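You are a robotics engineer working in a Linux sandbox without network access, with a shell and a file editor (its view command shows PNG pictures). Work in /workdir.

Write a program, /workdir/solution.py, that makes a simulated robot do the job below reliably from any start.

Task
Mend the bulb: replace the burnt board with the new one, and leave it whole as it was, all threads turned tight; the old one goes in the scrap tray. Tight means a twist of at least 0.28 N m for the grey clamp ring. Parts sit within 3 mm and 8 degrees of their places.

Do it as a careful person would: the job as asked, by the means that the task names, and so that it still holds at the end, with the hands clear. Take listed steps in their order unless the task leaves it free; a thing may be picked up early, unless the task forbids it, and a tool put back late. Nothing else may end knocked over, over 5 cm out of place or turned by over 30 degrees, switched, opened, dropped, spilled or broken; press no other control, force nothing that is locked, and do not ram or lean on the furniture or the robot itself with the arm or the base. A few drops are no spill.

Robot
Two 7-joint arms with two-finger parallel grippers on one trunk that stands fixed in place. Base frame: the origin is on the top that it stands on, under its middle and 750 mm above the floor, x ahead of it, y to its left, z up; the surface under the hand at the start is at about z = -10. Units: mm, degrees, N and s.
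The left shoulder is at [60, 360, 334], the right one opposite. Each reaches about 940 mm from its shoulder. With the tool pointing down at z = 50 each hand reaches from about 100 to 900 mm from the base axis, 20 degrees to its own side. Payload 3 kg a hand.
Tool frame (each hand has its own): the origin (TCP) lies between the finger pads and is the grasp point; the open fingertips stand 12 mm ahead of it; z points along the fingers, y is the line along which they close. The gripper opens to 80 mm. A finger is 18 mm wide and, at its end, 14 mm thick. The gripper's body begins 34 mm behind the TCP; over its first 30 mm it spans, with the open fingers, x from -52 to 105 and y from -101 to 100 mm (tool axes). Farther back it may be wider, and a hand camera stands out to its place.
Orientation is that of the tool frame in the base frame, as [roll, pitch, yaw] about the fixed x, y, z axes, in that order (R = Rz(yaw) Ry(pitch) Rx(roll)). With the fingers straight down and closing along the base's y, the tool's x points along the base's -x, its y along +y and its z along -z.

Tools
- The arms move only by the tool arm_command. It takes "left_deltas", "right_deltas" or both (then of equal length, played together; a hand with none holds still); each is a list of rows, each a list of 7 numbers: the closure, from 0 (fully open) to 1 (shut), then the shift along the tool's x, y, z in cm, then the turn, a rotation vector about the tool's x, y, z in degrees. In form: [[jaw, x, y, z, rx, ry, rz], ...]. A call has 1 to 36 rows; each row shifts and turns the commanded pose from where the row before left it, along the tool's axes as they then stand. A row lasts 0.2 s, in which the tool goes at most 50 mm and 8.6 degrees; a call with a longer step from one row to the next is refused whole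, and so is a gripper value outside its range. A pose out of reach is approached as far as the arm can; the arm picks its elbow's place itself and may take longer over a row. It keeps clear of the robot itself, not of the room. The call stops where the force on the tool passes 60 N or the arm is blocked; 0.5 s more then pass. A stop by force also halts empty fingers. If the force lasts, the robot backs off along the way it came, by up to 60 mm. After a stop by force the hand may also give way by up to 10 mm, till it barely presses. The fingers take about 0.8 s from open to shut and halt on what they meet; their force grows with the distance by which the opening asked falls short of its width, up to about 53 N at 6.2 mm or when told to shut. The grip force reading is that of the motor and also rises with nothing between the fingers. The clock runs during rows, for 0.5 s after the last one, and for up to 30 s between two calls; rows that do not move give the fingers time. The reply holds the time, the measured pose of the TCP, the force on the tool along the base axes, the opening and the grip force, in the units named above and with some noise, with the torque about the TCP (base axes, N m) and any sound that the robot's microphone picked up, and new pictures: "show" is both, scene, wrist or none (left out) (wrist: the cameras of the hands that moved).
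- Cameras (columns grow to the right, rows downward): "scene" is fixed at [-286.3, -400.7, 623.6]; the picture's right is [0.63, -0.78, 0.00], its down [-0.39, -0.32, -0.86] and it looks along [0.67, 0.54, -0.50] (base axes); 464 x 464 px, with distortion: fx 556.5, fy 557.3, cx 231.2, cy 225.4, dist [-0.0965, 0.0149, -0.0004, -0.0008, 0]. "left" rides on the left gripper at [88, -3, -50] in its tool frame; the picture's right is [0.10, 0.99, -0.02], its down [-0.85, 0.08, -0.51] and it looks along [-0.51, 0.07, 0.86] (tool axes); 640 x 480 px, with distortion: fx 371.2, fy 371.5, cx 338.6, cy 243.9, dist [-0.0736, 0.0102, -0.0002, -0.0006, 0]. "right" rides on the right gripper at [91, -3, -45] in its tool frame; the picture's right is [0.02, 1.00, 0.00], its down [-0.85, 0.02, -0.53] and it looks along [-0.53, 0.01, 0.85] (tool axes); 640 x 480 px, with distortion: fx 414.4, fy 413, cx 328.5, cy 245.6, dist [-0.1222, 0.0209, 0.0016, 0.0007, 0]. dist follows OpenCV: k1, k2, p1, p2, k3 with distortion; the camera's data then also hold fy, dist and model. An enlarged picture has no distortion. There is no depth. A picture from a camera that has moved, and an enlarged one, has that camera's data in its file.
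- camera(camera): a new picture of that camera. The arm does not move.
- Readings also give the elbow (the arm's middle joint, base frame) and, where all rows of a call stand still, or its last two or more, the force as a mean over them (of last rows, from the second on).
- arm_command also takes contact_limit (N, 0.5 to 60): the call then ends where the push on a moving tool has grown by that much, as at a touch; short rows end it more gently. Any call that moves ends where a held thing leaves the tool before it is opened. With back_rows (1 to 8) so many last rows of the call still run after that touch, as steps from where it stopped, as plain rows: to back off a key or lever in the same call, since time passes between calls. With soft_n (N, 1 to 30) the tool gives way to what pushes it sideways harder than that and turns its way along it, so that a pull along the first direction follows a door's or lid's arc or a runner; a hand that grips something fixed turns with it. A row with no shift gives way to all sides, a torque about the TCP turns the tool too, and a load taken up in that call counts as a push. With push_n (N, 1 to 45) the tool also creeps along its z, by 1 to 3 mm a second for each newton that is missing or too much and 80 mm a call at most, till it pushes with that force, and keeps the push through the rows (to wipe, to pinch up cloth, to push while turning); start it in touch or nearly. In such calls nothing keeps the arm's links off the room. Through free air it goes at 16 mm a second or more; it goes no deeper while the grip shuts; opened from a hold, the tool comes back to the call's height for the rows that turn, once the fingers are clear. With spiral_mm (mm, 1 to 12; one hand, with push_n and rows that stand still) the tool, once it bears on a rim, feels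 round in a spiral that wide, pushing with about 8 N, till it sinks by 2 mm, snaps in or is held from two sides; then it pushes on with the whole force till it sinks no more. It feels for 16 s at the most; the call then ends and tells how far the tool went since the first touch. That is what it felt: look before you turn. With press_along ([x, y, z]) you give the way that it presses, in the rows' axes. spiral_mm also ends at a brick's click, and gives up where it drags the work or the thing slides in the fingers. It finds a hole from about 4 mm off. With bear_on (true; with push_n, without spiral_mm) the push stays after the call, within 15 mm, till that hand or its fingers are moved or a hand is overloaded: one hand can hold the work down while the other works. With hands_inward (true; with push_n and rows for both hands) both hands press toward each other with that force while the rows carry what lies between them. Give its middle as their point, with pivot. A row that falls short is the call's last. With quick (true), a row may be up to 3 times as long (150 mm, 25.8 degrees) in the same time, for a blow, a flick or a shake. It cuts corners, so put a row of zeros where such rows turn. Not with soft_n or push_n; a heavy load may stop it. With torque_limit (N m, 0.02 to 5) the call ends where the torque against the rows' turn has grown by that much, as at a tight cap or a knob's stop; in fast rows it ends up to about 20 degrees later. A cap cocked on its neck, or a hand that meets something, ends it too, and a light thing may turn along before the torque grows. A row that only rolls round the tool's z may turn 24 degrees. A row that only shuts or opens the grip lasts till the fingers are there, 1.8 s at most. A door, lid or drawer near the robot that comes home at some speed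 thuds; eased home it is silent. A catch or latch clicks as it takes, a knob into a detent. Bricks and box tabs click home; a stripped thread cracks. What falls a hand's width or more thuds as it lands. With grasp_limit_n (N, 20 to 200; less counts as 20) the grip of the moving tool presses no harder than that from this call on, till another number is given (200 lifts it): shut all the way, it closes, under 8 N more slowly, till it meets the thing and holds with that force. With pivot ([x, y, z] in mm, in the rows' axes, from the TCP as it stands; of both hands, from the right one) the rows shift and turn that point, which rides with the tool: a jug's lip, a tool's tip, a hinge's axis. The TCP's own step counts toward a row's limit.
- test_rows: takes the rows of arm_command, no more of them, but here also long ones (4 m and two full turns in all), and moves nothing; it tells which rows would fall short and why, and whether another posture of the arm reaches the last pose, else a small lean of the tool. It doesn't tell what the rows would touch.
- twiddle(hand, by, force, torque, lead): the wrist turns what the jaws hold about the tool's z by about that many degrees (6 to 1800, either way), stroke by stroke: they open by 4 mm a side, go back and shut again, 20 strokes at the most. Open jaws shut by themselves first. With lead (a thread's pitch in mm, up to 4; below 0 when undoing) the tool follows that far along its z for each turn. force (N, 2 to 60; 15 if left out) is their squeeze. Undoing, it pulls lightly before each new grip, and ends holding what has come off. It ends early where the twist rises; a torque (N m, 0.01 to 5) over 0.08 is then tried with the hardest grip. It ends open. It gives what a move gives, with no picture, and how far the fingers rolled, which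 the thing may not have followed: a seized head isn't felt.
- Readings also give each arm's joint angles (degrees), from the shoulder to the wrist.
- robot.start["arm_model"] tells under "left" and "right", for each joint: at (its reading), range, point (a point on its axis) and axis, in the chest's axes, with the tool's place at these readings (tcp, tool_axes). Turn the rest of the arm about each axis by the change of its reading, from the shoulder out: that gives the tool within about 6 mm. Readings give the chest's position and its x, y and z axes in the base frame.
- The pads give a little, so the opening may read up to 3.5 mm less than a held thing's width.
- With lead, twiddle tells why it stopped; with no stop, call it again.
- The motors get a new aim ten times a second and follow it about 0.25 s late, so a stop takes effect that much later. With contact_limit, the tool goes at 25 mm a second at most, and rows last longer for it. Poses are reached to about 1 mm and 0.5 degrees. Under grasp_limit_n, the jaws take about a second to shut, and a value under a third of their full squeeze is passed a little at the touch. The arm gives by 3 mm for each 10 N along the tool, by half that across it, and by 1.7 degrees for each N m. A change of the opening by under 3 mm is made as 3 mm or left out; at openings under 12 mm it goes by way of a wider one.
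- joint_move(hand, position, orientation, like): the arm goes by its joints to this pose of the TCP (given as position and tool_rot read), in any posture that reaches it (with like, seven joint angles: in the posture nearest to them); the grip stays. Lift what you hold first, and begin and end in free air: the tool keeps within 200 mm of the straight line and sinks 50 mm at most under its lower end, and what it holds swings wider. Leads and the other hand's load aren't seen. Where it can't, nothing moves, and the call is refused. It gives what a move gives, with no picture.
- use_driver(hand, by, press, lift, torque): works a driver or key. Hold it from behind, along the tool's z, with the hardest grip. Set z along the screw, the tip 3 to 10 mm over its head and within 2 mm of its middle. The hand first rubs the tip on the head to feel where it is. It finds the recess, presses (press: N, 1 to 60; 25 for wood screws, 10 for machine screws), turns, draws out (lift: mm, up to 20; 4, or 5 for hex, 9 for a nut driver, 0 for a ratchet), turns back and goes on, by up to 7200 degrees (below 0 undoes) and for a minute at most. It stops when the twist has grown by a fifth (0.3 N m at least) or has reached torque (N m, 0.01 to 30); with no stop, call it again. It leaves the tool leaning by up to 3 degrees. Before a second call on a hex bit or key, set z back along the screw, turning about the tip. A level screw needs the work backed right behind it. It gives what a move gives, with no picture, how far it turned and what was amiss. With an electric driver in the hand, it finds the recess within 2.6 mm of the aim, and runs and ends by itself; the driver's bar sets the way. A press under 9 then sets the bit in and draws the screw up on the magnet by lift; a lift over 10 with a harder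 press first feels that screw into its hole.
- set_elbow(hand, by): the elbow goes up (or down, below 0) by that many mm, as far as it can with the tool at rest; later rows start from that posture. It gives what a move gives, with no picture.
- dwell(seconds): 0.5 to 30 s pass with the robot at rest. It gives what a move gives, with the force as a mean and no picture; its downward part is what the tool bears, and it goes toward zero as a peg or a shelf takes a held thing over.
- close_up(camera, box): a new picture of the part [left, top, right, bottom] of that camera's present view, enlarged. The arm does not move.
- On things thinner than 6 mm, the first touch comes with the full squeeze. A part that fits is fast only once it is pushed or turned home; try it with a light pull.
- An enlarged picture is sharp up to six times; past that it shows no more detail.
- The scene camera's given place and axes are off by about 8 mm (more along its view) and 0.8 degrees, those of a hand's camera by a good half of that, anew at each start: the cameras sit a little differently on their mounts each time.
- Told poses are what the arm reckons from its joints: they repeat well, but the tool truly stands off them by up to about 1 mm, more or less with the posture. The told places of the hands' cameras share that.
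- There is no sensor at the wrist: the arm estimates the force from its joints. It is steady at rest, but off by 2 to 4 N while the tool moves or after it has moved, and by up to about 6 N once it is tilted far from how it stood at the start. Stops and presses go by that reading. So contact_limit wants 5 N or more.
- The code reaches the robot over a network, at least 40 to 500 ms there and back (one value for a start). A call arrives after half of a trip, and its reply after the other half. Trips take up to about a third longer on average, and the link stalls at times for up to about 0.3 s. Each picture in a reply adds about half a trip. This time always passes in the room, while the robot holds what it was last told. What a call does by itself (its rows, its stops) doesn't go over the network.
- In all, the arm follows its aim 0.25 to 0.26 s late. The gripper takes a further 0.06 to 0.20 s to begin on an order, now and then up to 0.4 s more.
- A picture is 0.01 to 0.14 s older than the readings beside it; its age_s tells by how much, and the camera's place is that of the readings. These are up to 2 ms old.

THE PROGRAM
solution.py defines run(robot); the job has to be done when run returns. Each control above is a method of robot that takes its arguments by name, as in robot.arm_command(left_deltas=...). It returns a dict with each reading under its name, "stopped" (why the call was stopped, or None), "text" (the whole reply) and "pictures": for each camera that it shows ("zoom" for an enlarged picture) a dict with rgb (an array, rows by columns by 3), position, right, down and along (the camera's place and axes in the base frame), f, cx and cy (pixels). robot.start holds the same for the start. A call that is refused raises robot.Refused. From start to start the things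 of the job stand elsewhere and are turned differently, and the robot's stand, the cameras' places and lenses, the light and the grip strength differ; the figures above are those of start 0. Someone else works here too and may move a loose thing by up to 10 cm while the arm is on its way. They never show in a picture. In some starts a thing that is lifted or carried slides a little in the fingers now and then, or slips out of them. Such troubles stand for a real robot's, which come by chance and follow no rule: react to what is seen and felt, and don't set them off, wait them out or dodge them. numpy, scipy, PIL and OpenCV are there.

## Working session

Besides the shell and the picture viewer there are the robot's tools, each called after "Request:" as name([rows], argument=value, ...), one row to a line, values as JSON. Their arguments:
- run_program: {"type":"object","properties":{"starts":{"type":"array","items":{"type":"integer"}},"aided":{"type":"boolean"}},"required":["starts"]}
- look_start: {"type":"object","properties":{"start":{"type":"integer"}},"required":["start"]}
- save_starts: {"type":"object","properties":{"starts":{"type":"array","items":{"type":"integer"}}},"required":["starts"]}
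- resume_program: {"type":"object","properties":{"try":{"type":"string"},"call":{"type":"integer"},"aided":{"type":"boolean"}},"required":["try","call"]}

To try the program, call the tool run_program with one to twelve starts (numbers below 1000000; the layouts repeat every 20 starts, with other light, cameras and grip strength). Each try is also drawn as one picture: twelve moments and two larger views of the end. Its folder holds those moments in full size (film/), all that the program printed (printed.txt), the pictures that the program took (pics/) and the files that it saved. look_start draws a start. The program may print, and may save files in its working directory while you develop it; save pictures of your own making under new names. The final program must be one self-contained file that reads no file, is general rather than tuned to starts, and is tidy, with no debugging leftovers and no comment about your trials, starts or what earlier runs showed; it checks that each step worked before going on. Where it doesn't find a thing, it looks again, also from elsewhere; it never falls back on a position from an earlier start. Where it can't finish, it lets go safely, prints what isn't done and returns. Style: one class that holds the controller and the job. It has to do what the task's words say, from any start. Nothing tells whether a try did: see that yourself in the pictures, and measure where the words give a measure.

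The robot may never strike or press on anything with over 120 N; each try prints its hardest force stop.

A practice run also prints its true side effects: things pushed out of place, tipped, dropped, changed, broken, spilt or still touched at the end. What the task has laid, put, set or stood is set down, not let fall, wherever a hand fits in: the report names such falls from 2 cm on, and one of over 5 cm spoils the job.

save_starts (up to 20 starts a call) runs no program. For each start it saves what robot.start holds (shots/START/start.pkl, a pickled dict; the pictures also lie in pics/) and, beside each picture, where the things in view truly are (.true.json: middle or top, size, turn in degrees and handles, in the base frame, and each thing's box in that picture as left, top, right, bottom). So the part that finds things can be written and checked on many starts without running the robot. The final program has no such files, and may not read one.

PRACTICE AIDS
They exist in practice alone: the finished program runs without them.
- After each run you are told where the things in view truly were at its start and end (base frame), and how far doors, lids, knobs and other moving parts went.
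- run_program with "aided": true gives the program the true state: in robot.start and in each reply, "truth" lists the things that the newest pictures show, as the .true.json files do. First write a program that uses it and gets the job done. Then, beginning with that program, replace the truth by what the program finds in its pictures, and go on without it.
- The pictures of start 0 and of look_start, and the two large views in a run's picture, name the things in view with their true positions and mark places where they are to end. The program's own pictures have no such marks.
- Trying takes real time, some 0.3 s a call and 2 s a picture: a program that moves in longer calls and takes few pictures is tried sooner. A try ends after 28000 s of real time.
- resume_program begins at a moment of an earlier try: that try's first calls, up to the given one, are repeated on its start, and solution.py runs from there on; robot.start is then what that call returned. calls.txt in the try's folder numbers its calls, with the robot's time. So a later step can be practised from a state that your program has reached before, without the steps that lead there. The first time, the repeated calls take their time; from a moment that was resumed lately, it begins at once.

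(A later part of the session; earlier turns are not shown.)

```bash
cd /workdir; ls; ls runs | tail -15; cat runs/052_start104/log.txt | head -150
```

```text
__pycache__
dev
dev_bak_025
dev_bak_031
dev_bak_037
dev_bak_047
dev_bak_048
pics
runs
shots
solution.py
start0
051_start1352
051_start1364
051_start1398
052_start100
052_start101
052_start103
052_start104
052_start106
052_start107
052_start1202
052_start1310
052_start1327
052_start1345
052_start1348
052_start1351
STEP stow_left_arm call 0
   #1 t0.9 n1 [382.3, 522.3, 415.5] [180.0, 0.0, -179.9] F [-0.1, -0.1, -0.1] Mz 0.02 w 79.9 0.0 q [-22, -36, -3, 140, -2, 75, -24]
   #2 t3.1 n7 [300.0, 520.4, 620.1] [180.0, 0.1, -179.9] F [-1.5, 0.8, 0.8] Mz -0.08 w 79.9 0.0 q [-22, -40, -5, 111, -4, 108, -28]
   #3 joint_move None [-73.9, 314.1, 627.9] -> [-103.2, 465.1, 597.0] [300.5, 520.3, 620.1] 79.9 0.0 q [22, -49, -25, 110, -20, 114, -3] 2.3000000000000003 None
   #4 t6.6 n2 [483.2, 41.5, 400.3] [179.9, 0.0, -179.9] F [-0.4, 0.9, -2.2] Mz -0.03 w 79.9 0.1 q [-5, 6, 50, 103, -4, 72, 46]
STEP survey call 4
   #6 t9.6 n9 [349.9, -230.4, 350.7] [-180.0, -33.9, 179.9] F [-0.8, 1.8, -0.5] Mz 0.15 w 79.9 0.1 q [-14, -23, 28, 134, 16, 99, 7]
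   #9 t12.6 n7 [250.3, -60.0, 340.0] [-180.0, -9.9, 160.1] F [-0.8, 0.9, -0.3] Mz 0.07 w 79.9 0.1 q [-2, -50, 46, 146, 41, 83, 40]
   #12 t15.7 n7 [339.9, 30.1, 350.3] [-180.0, -34.0, -180.0] F [-2.6, 1.5, 0.5] Mz 0.08 w 79.9 0.1 q [-15, 3, 61, 113, 20, 89, 41]
   #15 t18.6 n6 [250.0, 150.4, 340.0] [-179.8, -10.0, -169.8] F [-0.7, 1.0, 0.7] Mz 0.11 w 79.9 0.0 q [0, 6, 69, 113, 2, 69, 57]
   #18 t21.1 n4 [310.5, 219.8, 350.0] [-179.7, -31.9, -170.3] F [0.0, 1.5, -0.3] Mz 0.1 w 79.9 0.0 q [19, 41, 58, 76, -6, 94, 65]
   #21 t25.2 n12 [400.2, 249.2, 339.6] [-179.8, -10.1, -110.0] F [-0.1, 1.8, 0.0] Mz -0.03 w 79.9 0.0 q [30, 48, 56, 60, -38, 98, 7]
   #24 t29.0 n11 [409.9, 219.1, 339.8] [180.0, -5.1, -39.9] F [0.5, 1.3, -3.1] Mz 0.08 w 79.9 0.1 q [11, 44, 70, 82, -46, 85, -57]
   #27 t32.6 n10 [390.1, 189.8, 340.0] [179.8, 0.2, 25.1] F [-1.0, -0.2, -0.3] Mz 0.12 w 79.9 0.0 q [-1, 50, 85, 92, -50, 85, -117]
   #30 t35.5 n6 [409.5, 19.6, 340.5] [-180.0, -5.1, 0.1] F [-0.2, 1.1, -3.0] Mz -0.07 w 79.9 0.0 q [-41, 47, 106, 122, -51, 77, -96]
   #33 t38.6 n7 [409.3, -170.7, 340.5] [179.9, -0.3, -40.2] F [-1.2, 0.6, -0.1] Mz 0.14 w 79.9 0.1 q [-78, 59, 121, 140, -47, 84, -71]
   #36 t42.1 n9 [330.0, -140.3, 340.4] [-179.8, -0.2, -100.1] F [1.1, 0.1, 0.5] Mz -0.04 w 79.9 0.1 q [-89, 51, 136, 149, -34, 75, -10]
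   #38 set_elbow 59.307962026578025 [118.0, -569.9, 578.0] -> [9.0, -485.0, 631.0] [329.6, -140.2, 340.3] 79.9 0.0 q [-122, 38, 163, 151, -11, 65, -30] 9.399999999999999 None
   #40 t55.9 n16 [247.8, 155.7, 226.5] [-179.8, -15.1, -160.0] F [1.1, 2.9, 1.3] Mz 0.16 w 79.9 0.0 q [-74, -16, 139, 115, 23, 64, 31]
APPROACH look_around [248.  156.4 226.5  20.   15.    0. ] 149/400 clear 109 slack 45
   #43 t62.6 n25 [238.1, 122.0, 229.2] [-179.9, 15.0, -19.7] F [-0.2, 0.8, -1.1] Mz -0.08 w 79.9 0.1 q [-69, -4, 135, 131, 23, 49, -110]
APPROACH look_around [238.  122.5 229.4 160.  -15.    0. ] 149/400 clear 108 slack 63
   #46 t66.6 n11 [212.9, 108.5, 229.5] [-179.9, 15.2, -80.3] F [0.0, -0.8, -2.7] Mz -0.07 w 79.9 0.1 q [-67, 7, 137, 146, 5, 25, -34]
APPROACH look_around [212.6 108.8 229.4 100.  -15.    0. ] 149/400 clear 71 slack 50
far RECOGNISE 14 new board [210.  140.  114.6] [221.5 137.1 122.1] ax[ 14.9  -5.  -55.1] yaw119.3 q 0.16 TRUE [135.0, 184.0] [-1.0, 20.0] tilt0 yaw162.0
far RECOGNISE 14 new board [135.  185.    4.6] [135.5 183.9  15.3] ax[  8.7 -48.1 -29.9] yaw7.4 q 0.35 TRUE [135.0, 184.0] [-1.0, 20.0] tilt0 yaw162.0
far RECOGNISE 14 new board [ 225.  -530.    14.6] [ 224.3 -531.9    5.9] ax[ -3.8 -24.8  51.5] yaw-1.9 q 0.28 TRUE [135.0, 184.0] [-1.0, 20.0] tilt0 yaw162.0
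far RECOGNISE 14 new board [ -40.  -495.    24.6] [ -37.8 -490.4   38. ] ax[ 27.1   7.3 -49.9] yaw170.6 q 0.18 TRUE [135.0, 184.0] [-1.0, 20.0] tilt0 yaw162.0
far RECOGNISE 14 new board [  55.  -560.     4.6] [  55.  -560.     4.6] ax[ 0.   0.  57.3] yaw0.0 q 0.00 TRUE [135.0, 184.0] [-1.0, 20.0] tilt0 yaw162.0
far RECOGNISE 14 new board [  85.  -560.    24.6] [  75.7 -571.7   22.6] ax[ 42.3 -11.8 -36.8] yaw135.0 q 0.36 TRUE [135.0, 184.0] [-1.0, 20.0] tilt0 yaw162.0
far RECOGNISE 14 new board [210.  100.   44.6] [228.2 105.6  63.5] ax[-54.5  16.9   5.2] yaw54.2 q 0.16 TRUE [135.0, 184.0] [-1.0, 20.0] tilt0 yaw162.0
far RECOGNISE 14 new board [135.  175.    4.6] [135.  183.4  16.1] ax[  4.5 -49.2 -29. ] yaw3.9 q 0.34 TRUE [135.0, 184.0] [-1.0, 20.0] tilt0 yaw162.0
far RECOGNISE 14 new board [213.4 137.9 102.6] [204.1 144.1 115.7] ax[-18.5  14.1 -52.4] yaw116.7 q 0.15 TRUE [135.0, 184.0] [-1.0, 20.0] tilt0 yaw162.0
far RECOGNISE 14 new board [157.4 -46.   14.6] [148.  -60.7   3.7] ax[ 4.   8.7 56.5] yaw-1.2 q 0.00 TRUE [135.0, 184.0] [-1.0, 20.0] tilt0 yaw162.0
SEARCH [212.7 108.7 229.4  99.9 -15.1   0. ] [  76.5 -641.1   90.5 -100.    30.     0. ] 15 4 2.3s
   #48 test right hand would fall short: row 11, 12, 13, 14 (row 11: joint 1, 2 at its end (1 is at the shoulder); short by 9.0 mm and 7.0 degrees; another posture of the arm reaches the last pose)
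SEARCH [212.7 108.7 229.4  99.9 -15.1   0. ] [  76.5 -641.1   90.5 -100.    30.     0. ] 6 4 0.8s
   #49 test right hand would fall short: row 10, 11, 12 (row 10: joint 1, 2 at its end (1 is at the shoulder); short by 55.0 mm and 15.0 degrees; another posture of the arm reaches the last pose)
SEARCH [212.7 108.7 229.4  99.9 -15.1   0. ] [  34.9 -620.9   90.5 -140.    30.     0. ] 15 4 2.0s
   #50 test right hand would fall short: row 9, 10, 11, 12 (row 9: joint 1, 2 at its end (1 is at the shoulder); short by 18.0 mm and 3.0 degrees; another posture of the arm reaches the last pose)
SEARCH [212.7 108.7 229.4  99.9 -15.1   0. ] [  34.9 -620.9   90.5 -140.    30.     0. ] 6 4 0.6s
   #51 test right hand would fall short: row 14, 15, 16, 17, 18 (row 14: joint 1, 2 at its end (1 is at the shoulder); short by 44.0 mm and 35.0 degrees; another posture of the arm reaches the last pose)
SEARCH [212.7 108.7 229.4  99.9 -15.1   0. ] [  54.  -634.7   90.5 -120.    30.     0. ] 15 None 3.2s
SEARCH [212.7 108.7 229.4  99.9 -15.1   0. ] [  54.  -634.7   90.5 -120.    30.     0. ] 6 4 0.7s
   #52 test right hand would fall short: row 4, 5, 6, 7, 8, 9, 10, 11 (row 4: the arm would meet the robot's body; short by 95.0 mm and 24.0 degrees; another posture of the arm reaches the last pose)
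   #54 t114.5 n34 [153.4, -593.2, 190.4] [-179.8, -29.9, 159.7] F [0.4, 0.6, -0.3] Mz 0.0 w 79.9 0.1 q [-160, 85, 104, 157, -64, 119, 21]
   #55 set_elbow 275.5303943602893 [-207.8, -541.0, 381.9] -> [-202.9, -519.1, 445.1] [154.3, -593.1, 190.5] 79.9 0.0 q [-163, 73, 106, 158, -60, 109, 16] 1.5 None
   #56 set_elbow 212.33039436028923 [-202.9, -519.1, 445.1] -> [-202.9, -519.1, 445.1] [154.2, -593.1, 190.5] 79.9 0.0 q [-163, 73, 106, 158, -60, 109, 16] 1.0999999999999943 None
APPROACH look_around [ 155.2 -593.   189.3  -20.    30.     0. ] 55/400 clear 36 slack 42
   #58 set_elbow 212.2014339743696 [-202.9, -519.1, 445.1] -> [-202.9, -519.1, 445.1] [154.2, -593.1, 190.5] 79.9 0.1 q [-163, 73, 106, 158, -60, 109, 16] 1.7000000000000028 None
   #59 test right hand would fall short: row 3, 4, 5, 6, 7, 8 (row 3: joint 1, 2 at its end (1 is at the shoulder); short by 25.0 mm and 8.0 degrees; another posture of the arm reaches the last pose)
SEARCH [ 154.8 -593.   189.8  -20.1   30.     0.1] [ -36.5 -609.1  252.7   20.   -15.     0. ] 15 3 0.0s
   #60 test right hand would fall short: row 1, 2, 4, 5, 6, 7 (row 1: joint 1, 2 at its end (1 is at the shoulder); short by 62.0 mm and 9.0 degrees; another posture of the arm reaches the last pose)
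SEARCH [ 154.8 -593.   189.8  -20.1   30.     0.1] [ -36.5 -609.1  252.7   20.   -15.     0. ] 6 3 0.0s
   #61 test right hand would fall short: row 4, 5, 6 (row 4: joint 1, 2 at its end (1 is at the shoulder); short by 90.0 mm and 14.0 degrees; another posture of the arm reaches the last pose)
   #62 test right hand would fall short: row 1, 2, 3, 4, 5, 6 (row 1: joint 1, 2 at its end (1 is at the shoulder); short by 13.0 mm and 11.0 degrees; another posture of the arm reaches the last pose)
SEARCH [ 154.8 -593.   189.8  -20.1   30.     0.1] [  54.  -634.7   90.5 -120.    30.     0. ] 15 2 0.0s
   #63 test right hand would fall short: row 1, 2, 3, 4 (row 1: joint 1, 2 at its end (1 is at the shoulder); short by 22.0 mm and 14.0 degrees; another posture of the arm reaches the last pose)
SEARCH [ 154.8 -593.   189.8  -20.1   30.     0.1] [  54.  -634.7   90.5 -120.    30.     0. ] 6 2 0.0s
   #64 test right hand would fall short: row 1, 2, 3, 4 (row 1: joint 1, 2 at its end (1 is at the shoulder); short by 22.0 mm and 14.0 degrees; another posture of the arm reaches the last pose)
   #65 test right hand would fall short: row 3, 4, 5, 6, 7, 8 (row 3: joint 1, 2 at its end (1 is at the shoulder); short by 13.0 mm and 7.0 degrees; another posture of the arm reaches the last pose)
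SEARCH [ 154.8 -593.   189.8  -20.1   30.     0.1] [  25.4 -614.1  190.7   40.   -15.     0. ] 15 3 0.1s
   #66 test right hand would fall short: row 2, 3, 4, 5, 6 (row 2: joint 1, 2 at its end (1 is at the shoulder); short by 81.0 mm and 10.0 degrees; another posture of the arm reaches the last pose)
SEARCH [ 154.8 -593.   189.8  -20.1   30.     0.1] [  25.4 -614.1  190.7   40.   -15.     0. ] 6 3 0.1s
   #67 test right hand would fall short: row 1, 2, 3, 4, 5, 6 (row 1: joint 1, 2 at its end (1 is at the shoulder); short by 36.0 mm and 9.0 degrees; another posture of the arm reaches the last pose)
   #68 test right hand would fall short: row 1, 2, 3, 4, 5, 6 (row 1: joint 1, 2 at its end (1 is at the shoulder); short by 20.0 mm and 19.0 degrees; another posture of the arm reaches the last pose)
SEARCH [ 154.8 -593.   189.8  -20.1   30.     0.1] [  34.9 -620.9   90.5 -140.    30.     0. ] 15 2 0.0s
   #69 test right hand would fall short: row 1, 2, 3, 4 (row 1: joint 1, 2 at its end (1 is at the shoulder); short by 28.0 mm and 20.0 degrees; another posture of the arm reaches the last pose)
SEARCH [ 154.8 -593.   189.8  -20.1   30.     0.1] [  34.9 -620.9   90.5 -140.    30.     0. ] 6 2 0.0s
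   #70 test right hand would fall short: row 1, 2, 3, 4 (row 1: joint 1, 2 at its end (1 is at the shoulder); short by 28.0 mm and 20.0 degrees; another posture of the arm reaches the last pose)
   #71 test right hand would fall short: row 1, 2, 3, 4, 5 (row 1: joint 1, 2 at its end (1 is at the shoulder); short by 20.0 mm and 16.0 degrees; another posture of the arm reaches the last pose)
SEARCH [ 154.8 -593.   189.8  -20.1   30.     0.1] [  76.5 -641.1   90.5 -100.    30.     0. ] 15 2 0.0s
   #72 test right hand would fall short: row 1, 2, 3 (row 1: joint 1, 2 at its end (1 is at the shoulder); short by 35.0 mm and 20.0 degrees; another posture of the arm reaches the last pose)
SEARCH [ 154.8 -593.   189.8  -20.1   30.     0.1] [  76.5 -641.1   90.5 -100.    30.     0. ] 6 2 0.0s
   #73 test right hand would fall short: row 1, 2, 3 (row 1: joint 1, 2 at its end (1 is at the shoulder); short by 35.0 mm and 20.0 degrees; another posture of the arm reaches the last pose)
   #74 test right hand would fall short: row 1, 2, 3, 4, 5 (row 1: joint 1, 2 at its end (1 is at the shoulder); short by 5.0 mm and 4.0 degrees; another posture of the arm reaches the last pose)
SEARCH [ 154.8 -593.   189.8  -20.1   30.     0.1] [ 101.1 -641.9  131.7  -80.    30.     0. ] 15 2 0.0s
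   #75 test right hand would fall short: row 1, 2, 3 (row 1: joint 1, 2 at its end (1 is at the shoulder); short by 12.0 mm and 8.0 degrees; another posture of the arm reaches the last pose)
SEARCH [ 154.8 -593.   189.8  -20.1   30.     0.1] [ 101.1 -641.9  131.7  -80.    30.     0. ] 6 2 0.0s
   #76 test right hand would fall short: row 1, 2, 3 (row 1: joint 1, 2 at its end (1 is at the shoulder); short by 12.0 mm and 8.0 degrees; another posture of the arm reaches the last pose)
   #78 t127.3 n4 [154.0, -593.2, 189.6] [-179.8, -29.8, 159.6] F [-0.7, 2.4, 0.0] Mz 0.05 w 79.9 0.0 q [-163, 73, 106, 158, -61, 109, 16]
   #79 set_elbow 212.33039436028923 [-202.9, -519.1, 445.1] -> [-202.9, -519.1, 445.1] [154.0, -593.1, 189.6] 79.9 0.1 q [-163, 73, 106, 158, -61, 109, 16] 1.1000000000000085 None
   #80 set_elbow 212.33039436028923 [-202.9, -519.1, 445.1] -> [-202.9, -519.1, 445.1] [154.0, -593.1, 189.6] 79.9 0.1 q [-163, 73, 106, 158, -61, 109, 16] 1.1999999999999886 None
APPROACH look_around [ 155.2 -593.   189.3  -20.    30.     0. ] 55/400 clear 36 slack 42
   #82 set_elbow 212.21964696220914 [-202.9, -519.1, 445.1] -> [-202.9, -519.1, 445.1] [154.0, -593.1, 189.6] 79.9 0.0 q [-163, 73, 106, 158, -61, 109, 16] 1.8000000000000114 None
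   #83 test right hand would fall short: row 3, 4, 5, 6, 7, 8 (row 3: joint 1, 2 at its end (1 is at the shoulder); short by 25.0 mm and 8.0 degrees; another posture of the arm reaches the last pose)
SEARCH [ 154.7 -593.   189.4  -20.1   29.9    0.1] [ -36.5 -609.1  252.7   20.   -15.     0. ] 15 3 0.0s
   #84 test right hand would fall short: row 1, 2, 4, 5, 6 (row 1: joint 1, 2 at its end (1 is at the shoulder); short by 41.0 mm and 5.0 degrees; another posture of the arm reaches the last pose)
SEARCH [ 154.7 -593.   189.4  -20.1   29.9    0.1] [ -36.5 -609.1  252.7   20.   -15.     0. ] 6 3 0.1s
   #85 test right hand would fall short: row 1, 2, 3, 4, 5, 6 (row 1: joint 1, 2 at its end (1 is at the shoulder); short by 126.0 mm and 15.0 degrees; another posture of the arm reaches the last pose)
   #86 test right hand would fall short: row 1, 2, 3, 4, 5, 6 (row 1: joint 1, 2 at its end (1 is at the shoulder); short by 13.0 mm and 11.0 degrees; another posture of the arm reaches the last pose)
SEARCH [ 154.7 -593.   189.4  -20.1   29.9    0.1] [  54.  -634.7   90.5 -120.    30.     0. ] 15 2 0.0s
   #87 test right hand would fall short: row 1, 2, 3, 4 (row 1: joint 1, 2 at its end (1 is at the shoulder); short by 21.0 mm and 14.0 degrees; another posture of the arm reaches the last pose)
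SEARCH [ 154.7 -593.   189.4  -20.1   29.9    0.1] [  54.  -634.7   90.5 -120.    30.     0. ] 6 2 0.0s
   #88 test right hand would fall short: row 1, 2, 3, 4 (row 1: joint 1, 2 at its end (1 is at the shoulder); short by 21.0 mm and 14.0 degrees; another posture of the arm reaches the last pose)
   #89 test right hand would fall short: row 3, 4, 5, 6, 7, 8 (row 3: joint 1, 2 at its end (1 is at the shoulder); short by 12.0 mm and 7.0 degrees; another posture of the arm reaches the last pose)
SEARCH [ 154.7 -593.   189.4  -20.1   29.9    0.1] [  25.4 -614.1  190.7   40.   -15.     0. ] 15 3 0.0s
   #90 test right hand would fall short: row 1, 2, 3, 4, 5, 6, 7 (row 1: joint 1, 2 at its end (1 is at the shoulder); short by 9.0 mm and 2.0 degrees; another posture of the arm reaches the last pose)
SEARCH [ 154.7 -593.   189.4  -20.1   29.9    0.1] [  25.4 -614.1  190.7   40.   -15.     0. ] 6 4 0.2s
   #91 test right hand would fall short: row 1, 2, 3, 4, 5, 6, 7 (row 1: joint 1, 2 at its end (1 is at the shoulder); short by 76.0 mm and 16.0 degrees; another posture of the arm reaches the last pose)
   #92 test right hand would fall short: row 1, 2, 3, 4, 5, 6, 7 (row 1: joint 1, 2 at its end (1 is at the shoulder); short by 10.0 mm and 8.0 degrees; another posture of the arm reaches the last pose)
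SEARCH [ 154.7 -593.   189.4  -20.1   29.9    0.1] [  34.9 -620.9   90.5 -140.    30.     0. ] 15 2 0.0s
   #93 test right hand would fall short: row 1, 2, 3, 4, 5 (row 1: joint 1, 2 at its end (1 is at the shoulder); short by 15.0 mm and 10.0 degrees; another posture of the arm reaches the last pose)
SEARCH [ 154.7 -593.   189.4  -20.1   29.9    0.1] [  34.9 -620.9   90.5 -140.    30.     0. ] 6 2 0.0s
   #94 test right hand would fall short: row 1, 2, 3, 4, 5 (row 1: joint 1, 2 at its end (1 is at the shoulder); short by 15.0 mm and 10.0 degrees; another posture of the arm reaches the last pose)
   #95 test right hand would fall short: row 1, 2, 3, 4, 5, 6 (row 1: joint 1, 2 at its end (1 is at the shoulder); short by 4.0 mm and 3.0 degrees; another posture of the arm reaches the last pose)
SEARCH [ 154.7 -593.   189.4  -20.1   29.9    0.1] [  76.5 -641.1   90.5 -100.    30.     0. ] 15 2 0.0s
   #96 test right hand would fall short: row 1, 2, 3, 4 (row 1: joint 1, 2 at its end (1 is at the shoulder); short by 12.0 mm and 7.0 degrees; another posture of the arm reaches the last pose)
SEARCH [ 154.7 -593.   189.4  -20.1   29.9    0.1] [  76.5 -641.1   90.5 -100.    30.     0. ] 6 2 0.0s
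   #97 test right hand would fall short: row 1, 2, 3, 4 (row 1: joint 1, 2 at its end (1 is at the shoulder); short by 12.0 mm and 7.0 degrees; another posture of the arm reaches the last pose)
   #99 t138.8 n4 [155.3, -593.6, 189.3] [-179.8, -30.3, 160.2] F [-1.8, 1.6, -2.4] Mz 0.01 w 79.9 0.1 q [-163, 73, 106, 158, -61, 109, 16]
   #100 set_elbow 210.23039436028927 [-199.9, -522.1, 447.2] -> [-199.9, -522.1, 447.2] [155.3, -593.6, 189.3] 79.9 0.1 q [-163, 73, 106, 158, -61, 109, 16] 1.0999999999999943 None
   #101 set_elbow 210.23039436028927 [-199.9, -522.1, 447.2] -> [-199.9, -522.1, 447.2] [155.3, -593.6, 189.3] 79.9 0.1 q [-163, 73, 106, 158, -61, 109, 16] 1.0999999999999943 None
APPROACH look_around [ 155.2 -593.   189.3  -20.    30.     0. ] 55/400 clear 36 slack 42
NEAR RECOGNISE 17 new board [  83.5 -573.8   15.8] [  73.9 -570.5   18.5] ax[ 41.1 -24.4 -31.6] yaw130.0 q 0.26 TRUE [135.0, 184.0] [-1.0, 20.0] tilt0 yaw162.0
   #103 set_elbow 210.31566490659117 [-199.9, -522.1, 447.2] -> [-199.9, -522.1, 447.2] [155.3, -593.6, 189.3] 79.9 0.1 q [-163, 73, 106, 158, -61, 109, 16] 5.199999999999989 None
SEARCH [ 155.2 -593.2  189.3  -19.9   30.1    0.1] [134.7 168.  110.3 120.  -15.    0. ] 15 None 3.3s
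SEARCH [ 155.2 -593.2  189.3  -19.9   30.1    0.1] [134.7 168.  110.3 120.  -15.    0. ] 6 None 2.8s
SEARCH [ 155.2 -593.2  189.3  -19.9   30.1    0.1] [135.3 197.  108.1  80.    0.    0. ] 15 None 2.8s
SEARCH [ 155.2 -593.2  189.3  -19.9   30.1    0.1] [135.3 197.  108.1  80.    0.    0. ] 6 5 0.9s
   #105 t164.7 n35 [203.9, -123.2, 347.6] [-179.7, -19.2, -100.2] F [0.5, 0.5, 0.6] Mz -0.01 w 79.9 0.0 q [-75, 46, 146, 147, -23, 93, 6]
   #106 t169.6 n21 [137.6, 193.2, 130.5] [-179.8, -1.6, -111.4] F [0.0, -1.1, 0.5] Mz 0.03 w 79.9 0.2 q [-60, -25, 142, 123, 23, 40, -3]
   #107 set_elbow 10.286231616811392 [7.8, -166.9, 593.1] -> [29.1, -170.0, 598.0] [137.4, 193.3, 130.5] 79.9 0.0 q [-68, -22, 150, 123, 17, 39, 1] 1.4000000000000057 None
   #108 t173.1 n6 [135.2, 197.2, 109.4] [-180.0, -0.1, -100.2] F [0.6, 0.7, -1.0] Mz 0.03 w 79.9 0.1 q [-63, -27, 146, 123, 25, 36, -14] contact14
   #109 set_elbow 10.502085916068381 [9.1, -156.0, 584.0] -> [37.9, -159.0, 590.1] [135.2, 197.3, 109.4] 79.9 0.0 q [-74, -24, 157, 124, 16, 34, -8] 1.4000000000000057 None
APPROACH look_around [135.3 197.  108.1  80.    0.    0. ] 64/400 clear 18 slack 60
   #112 t180.6 n22 [143.3, 171.4, 110.7] [179.9, 14.9, 20.0] F [-1.5, 2.6, 0.8] Mz 0.22 w 79.9 0.1 q [-64, -28, 142, 121, 39, 51, -149]
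   #113 set_elbow 12.901766132988541 [18.1, -151.9, 582.8] -> [47.0, -157.9, 591.0] [143.5, 171.6, 111.0] 79.9 0.1 q [-76, -24, 154, 122, 31, 48, -144] 1.4000000000000057 None
APPROACH look_around [143.5 171.5 110.3 200.  -15.    0. ] 64/400 clear 15 slack 36
   #116 t186.9 n16 [135.2, 168.4, 110.4] [-179.8, 15.0, -60.0] F [-1.3, -0.1, -1.3] Mz -0.05 w 79.9 0.1 q [-53, -24, 138, 133, 60, 27, -85]
   #117 set_elbow 14.209524287897466 [-6.2, -176.8, 596.7] -> [37.1, -182.1, 607.1] [135.1, 168.4, 110.7] 79.9 0.0 q [-72, -19, 156, 134, 48, 21, -78] 1.5 None
APPROACH look_around [134.7 168.  110.3 120.  -15.    0. ] 64/400 clear 22 slack 30
NEAR RECOGNISE 20 new board [137.1 175.    9.7] [131.  182.7  17.8] ax[ 48.1 -16.2 -26.6] yaw126.9 q 0.37 TRUE [135.0, 184.0] [-1.0, 20.0] tilt0 yaw162.0
   #120 t200.2 n35 [255.9, -556.9, 350.3] [-179.8, -15.3, 139.7] F [-0.6, 0.6, 1.4] Mz -0.01 w 79.9 0.1 q [-141, 86, 127, 144, -43, 117, 54]
   #121 t202.5 n7 [255.7, -555.9, 145.0] [-179.9, -15.2, 139.8] F [0.6, -1.0, -0.4] Mz -0.07 w 79.9 0.1 q [-152, 82, 95, 160, -70, 95, 48]
   #122 set_elbow 278.6889289818297 [-178.9, -576.9, 381.9] -> [-95.0, -486.9, 592.1] [255.8, -555.8, 144.9] 79.9 0.1 q [-163, 40, 108, 164, -46, 60, 30] 2.0 None
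   #123 set_elbow 68.48892898182964 [-95.0, -486.9, 592.1] -> [-95.0, -486.9, 592.1] [255.7, -555.9, 145.0] 79.9 0.0 q [-163, 40, 108, 164, -46, 60, 30] 1.0999999999999943 None
APPROACH look_around [ 256.1 -556.3  145.2  -40.    15.     0. ] 57/400 clear 20 slack 30
   #125 set_elbow 68.49602121707312 [-95.0, -486.9, 592.1] -> [-95.0, -486.9, 592.1] [255.7, -555.9, 145.0] 79.9 0.1 q [-163, 40, 108, 164, -46, 60, 30] 1.5 None
   #126 test right hand would fall short: row 4, 5, 6, 7, 8 (row 4: joint 1, 2 at its end (1 is at the shoulder); short by 40.0 mm and 23.0 degrees; another posture of the arm reaches the last pose)
SEARCH [ 255.9 -556.1  145.1  -40.1   15.1    0. ] [ 122.7 -610.3  252.1   40.   -15.     0. ] 15 3 0.0s
   #127 test right hand would fall short: row 4, 5, 6 (row 4: joint 1, 2 at its end (1 is at the shoulder); short by 36.0 mm and 10.0 degrees; another posture of the arm reaches the last pose)
SEARCH [ 255.9 -556.1  145.1  -40.1   15.1    0. ] [ 122.7 -610.3  252.1   40.   -15.     0. ] 6 3 0.0s
   #128 test right hand would fall short: row 3, 4, 5 (row 3: joint 1, 2 at its end (1 is at the shoulder); short by 53.0 mm and 23.0 degrees; another posture of the arm reaches the last pose)
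   #129 test right hand would fall short: row 4, 5, 6, 7, 8, 9, 10 (row 4: the arm would meet the robot's body; short by 3.0 mm and 9.0 degrees; another posture of the arm reaches the last pose)
SEARCH [ 255.9 -556.1  145.1  -40.1   15.1    0. ] [ 229.2 -607.   190.1  100.   -15.     0. ] 15 4 0.0s
   #130 test right hand would fall short: row 1, 2, 3, 4, 5, 6, 7, 8, 9 (row 1: the arm would meet the robot's body; short by 7.0 mm and 4.0 degrees; another posture of the arm reaches the last pose)
SEARCH [ 255.9 -556.1  145.1  -40.1   15.1    0. ] [ 229.2 -607.   190.1  100.   -15.     0. ] 6 3 0.0s
   #132 t215.3 n25 [228.7, -606.7, 189.9] [179.9, 15.0, -79.9] F [-0.5, -0.3, -1.7] Mz -0.11 w 79.9 0.0 q [-163, 87, 101, 156, -63, 96, -105]
   #133 set_elbow 293.28786860423224 [-220.0, -526.0, 365.0] -> [-220.0, -526.0, 365.0] [228.7, -606.7, 190.1] 79.9 0.1 q [-163, 87, 101, 156, -63, 96, -105] 1.1999999999999886 None
```

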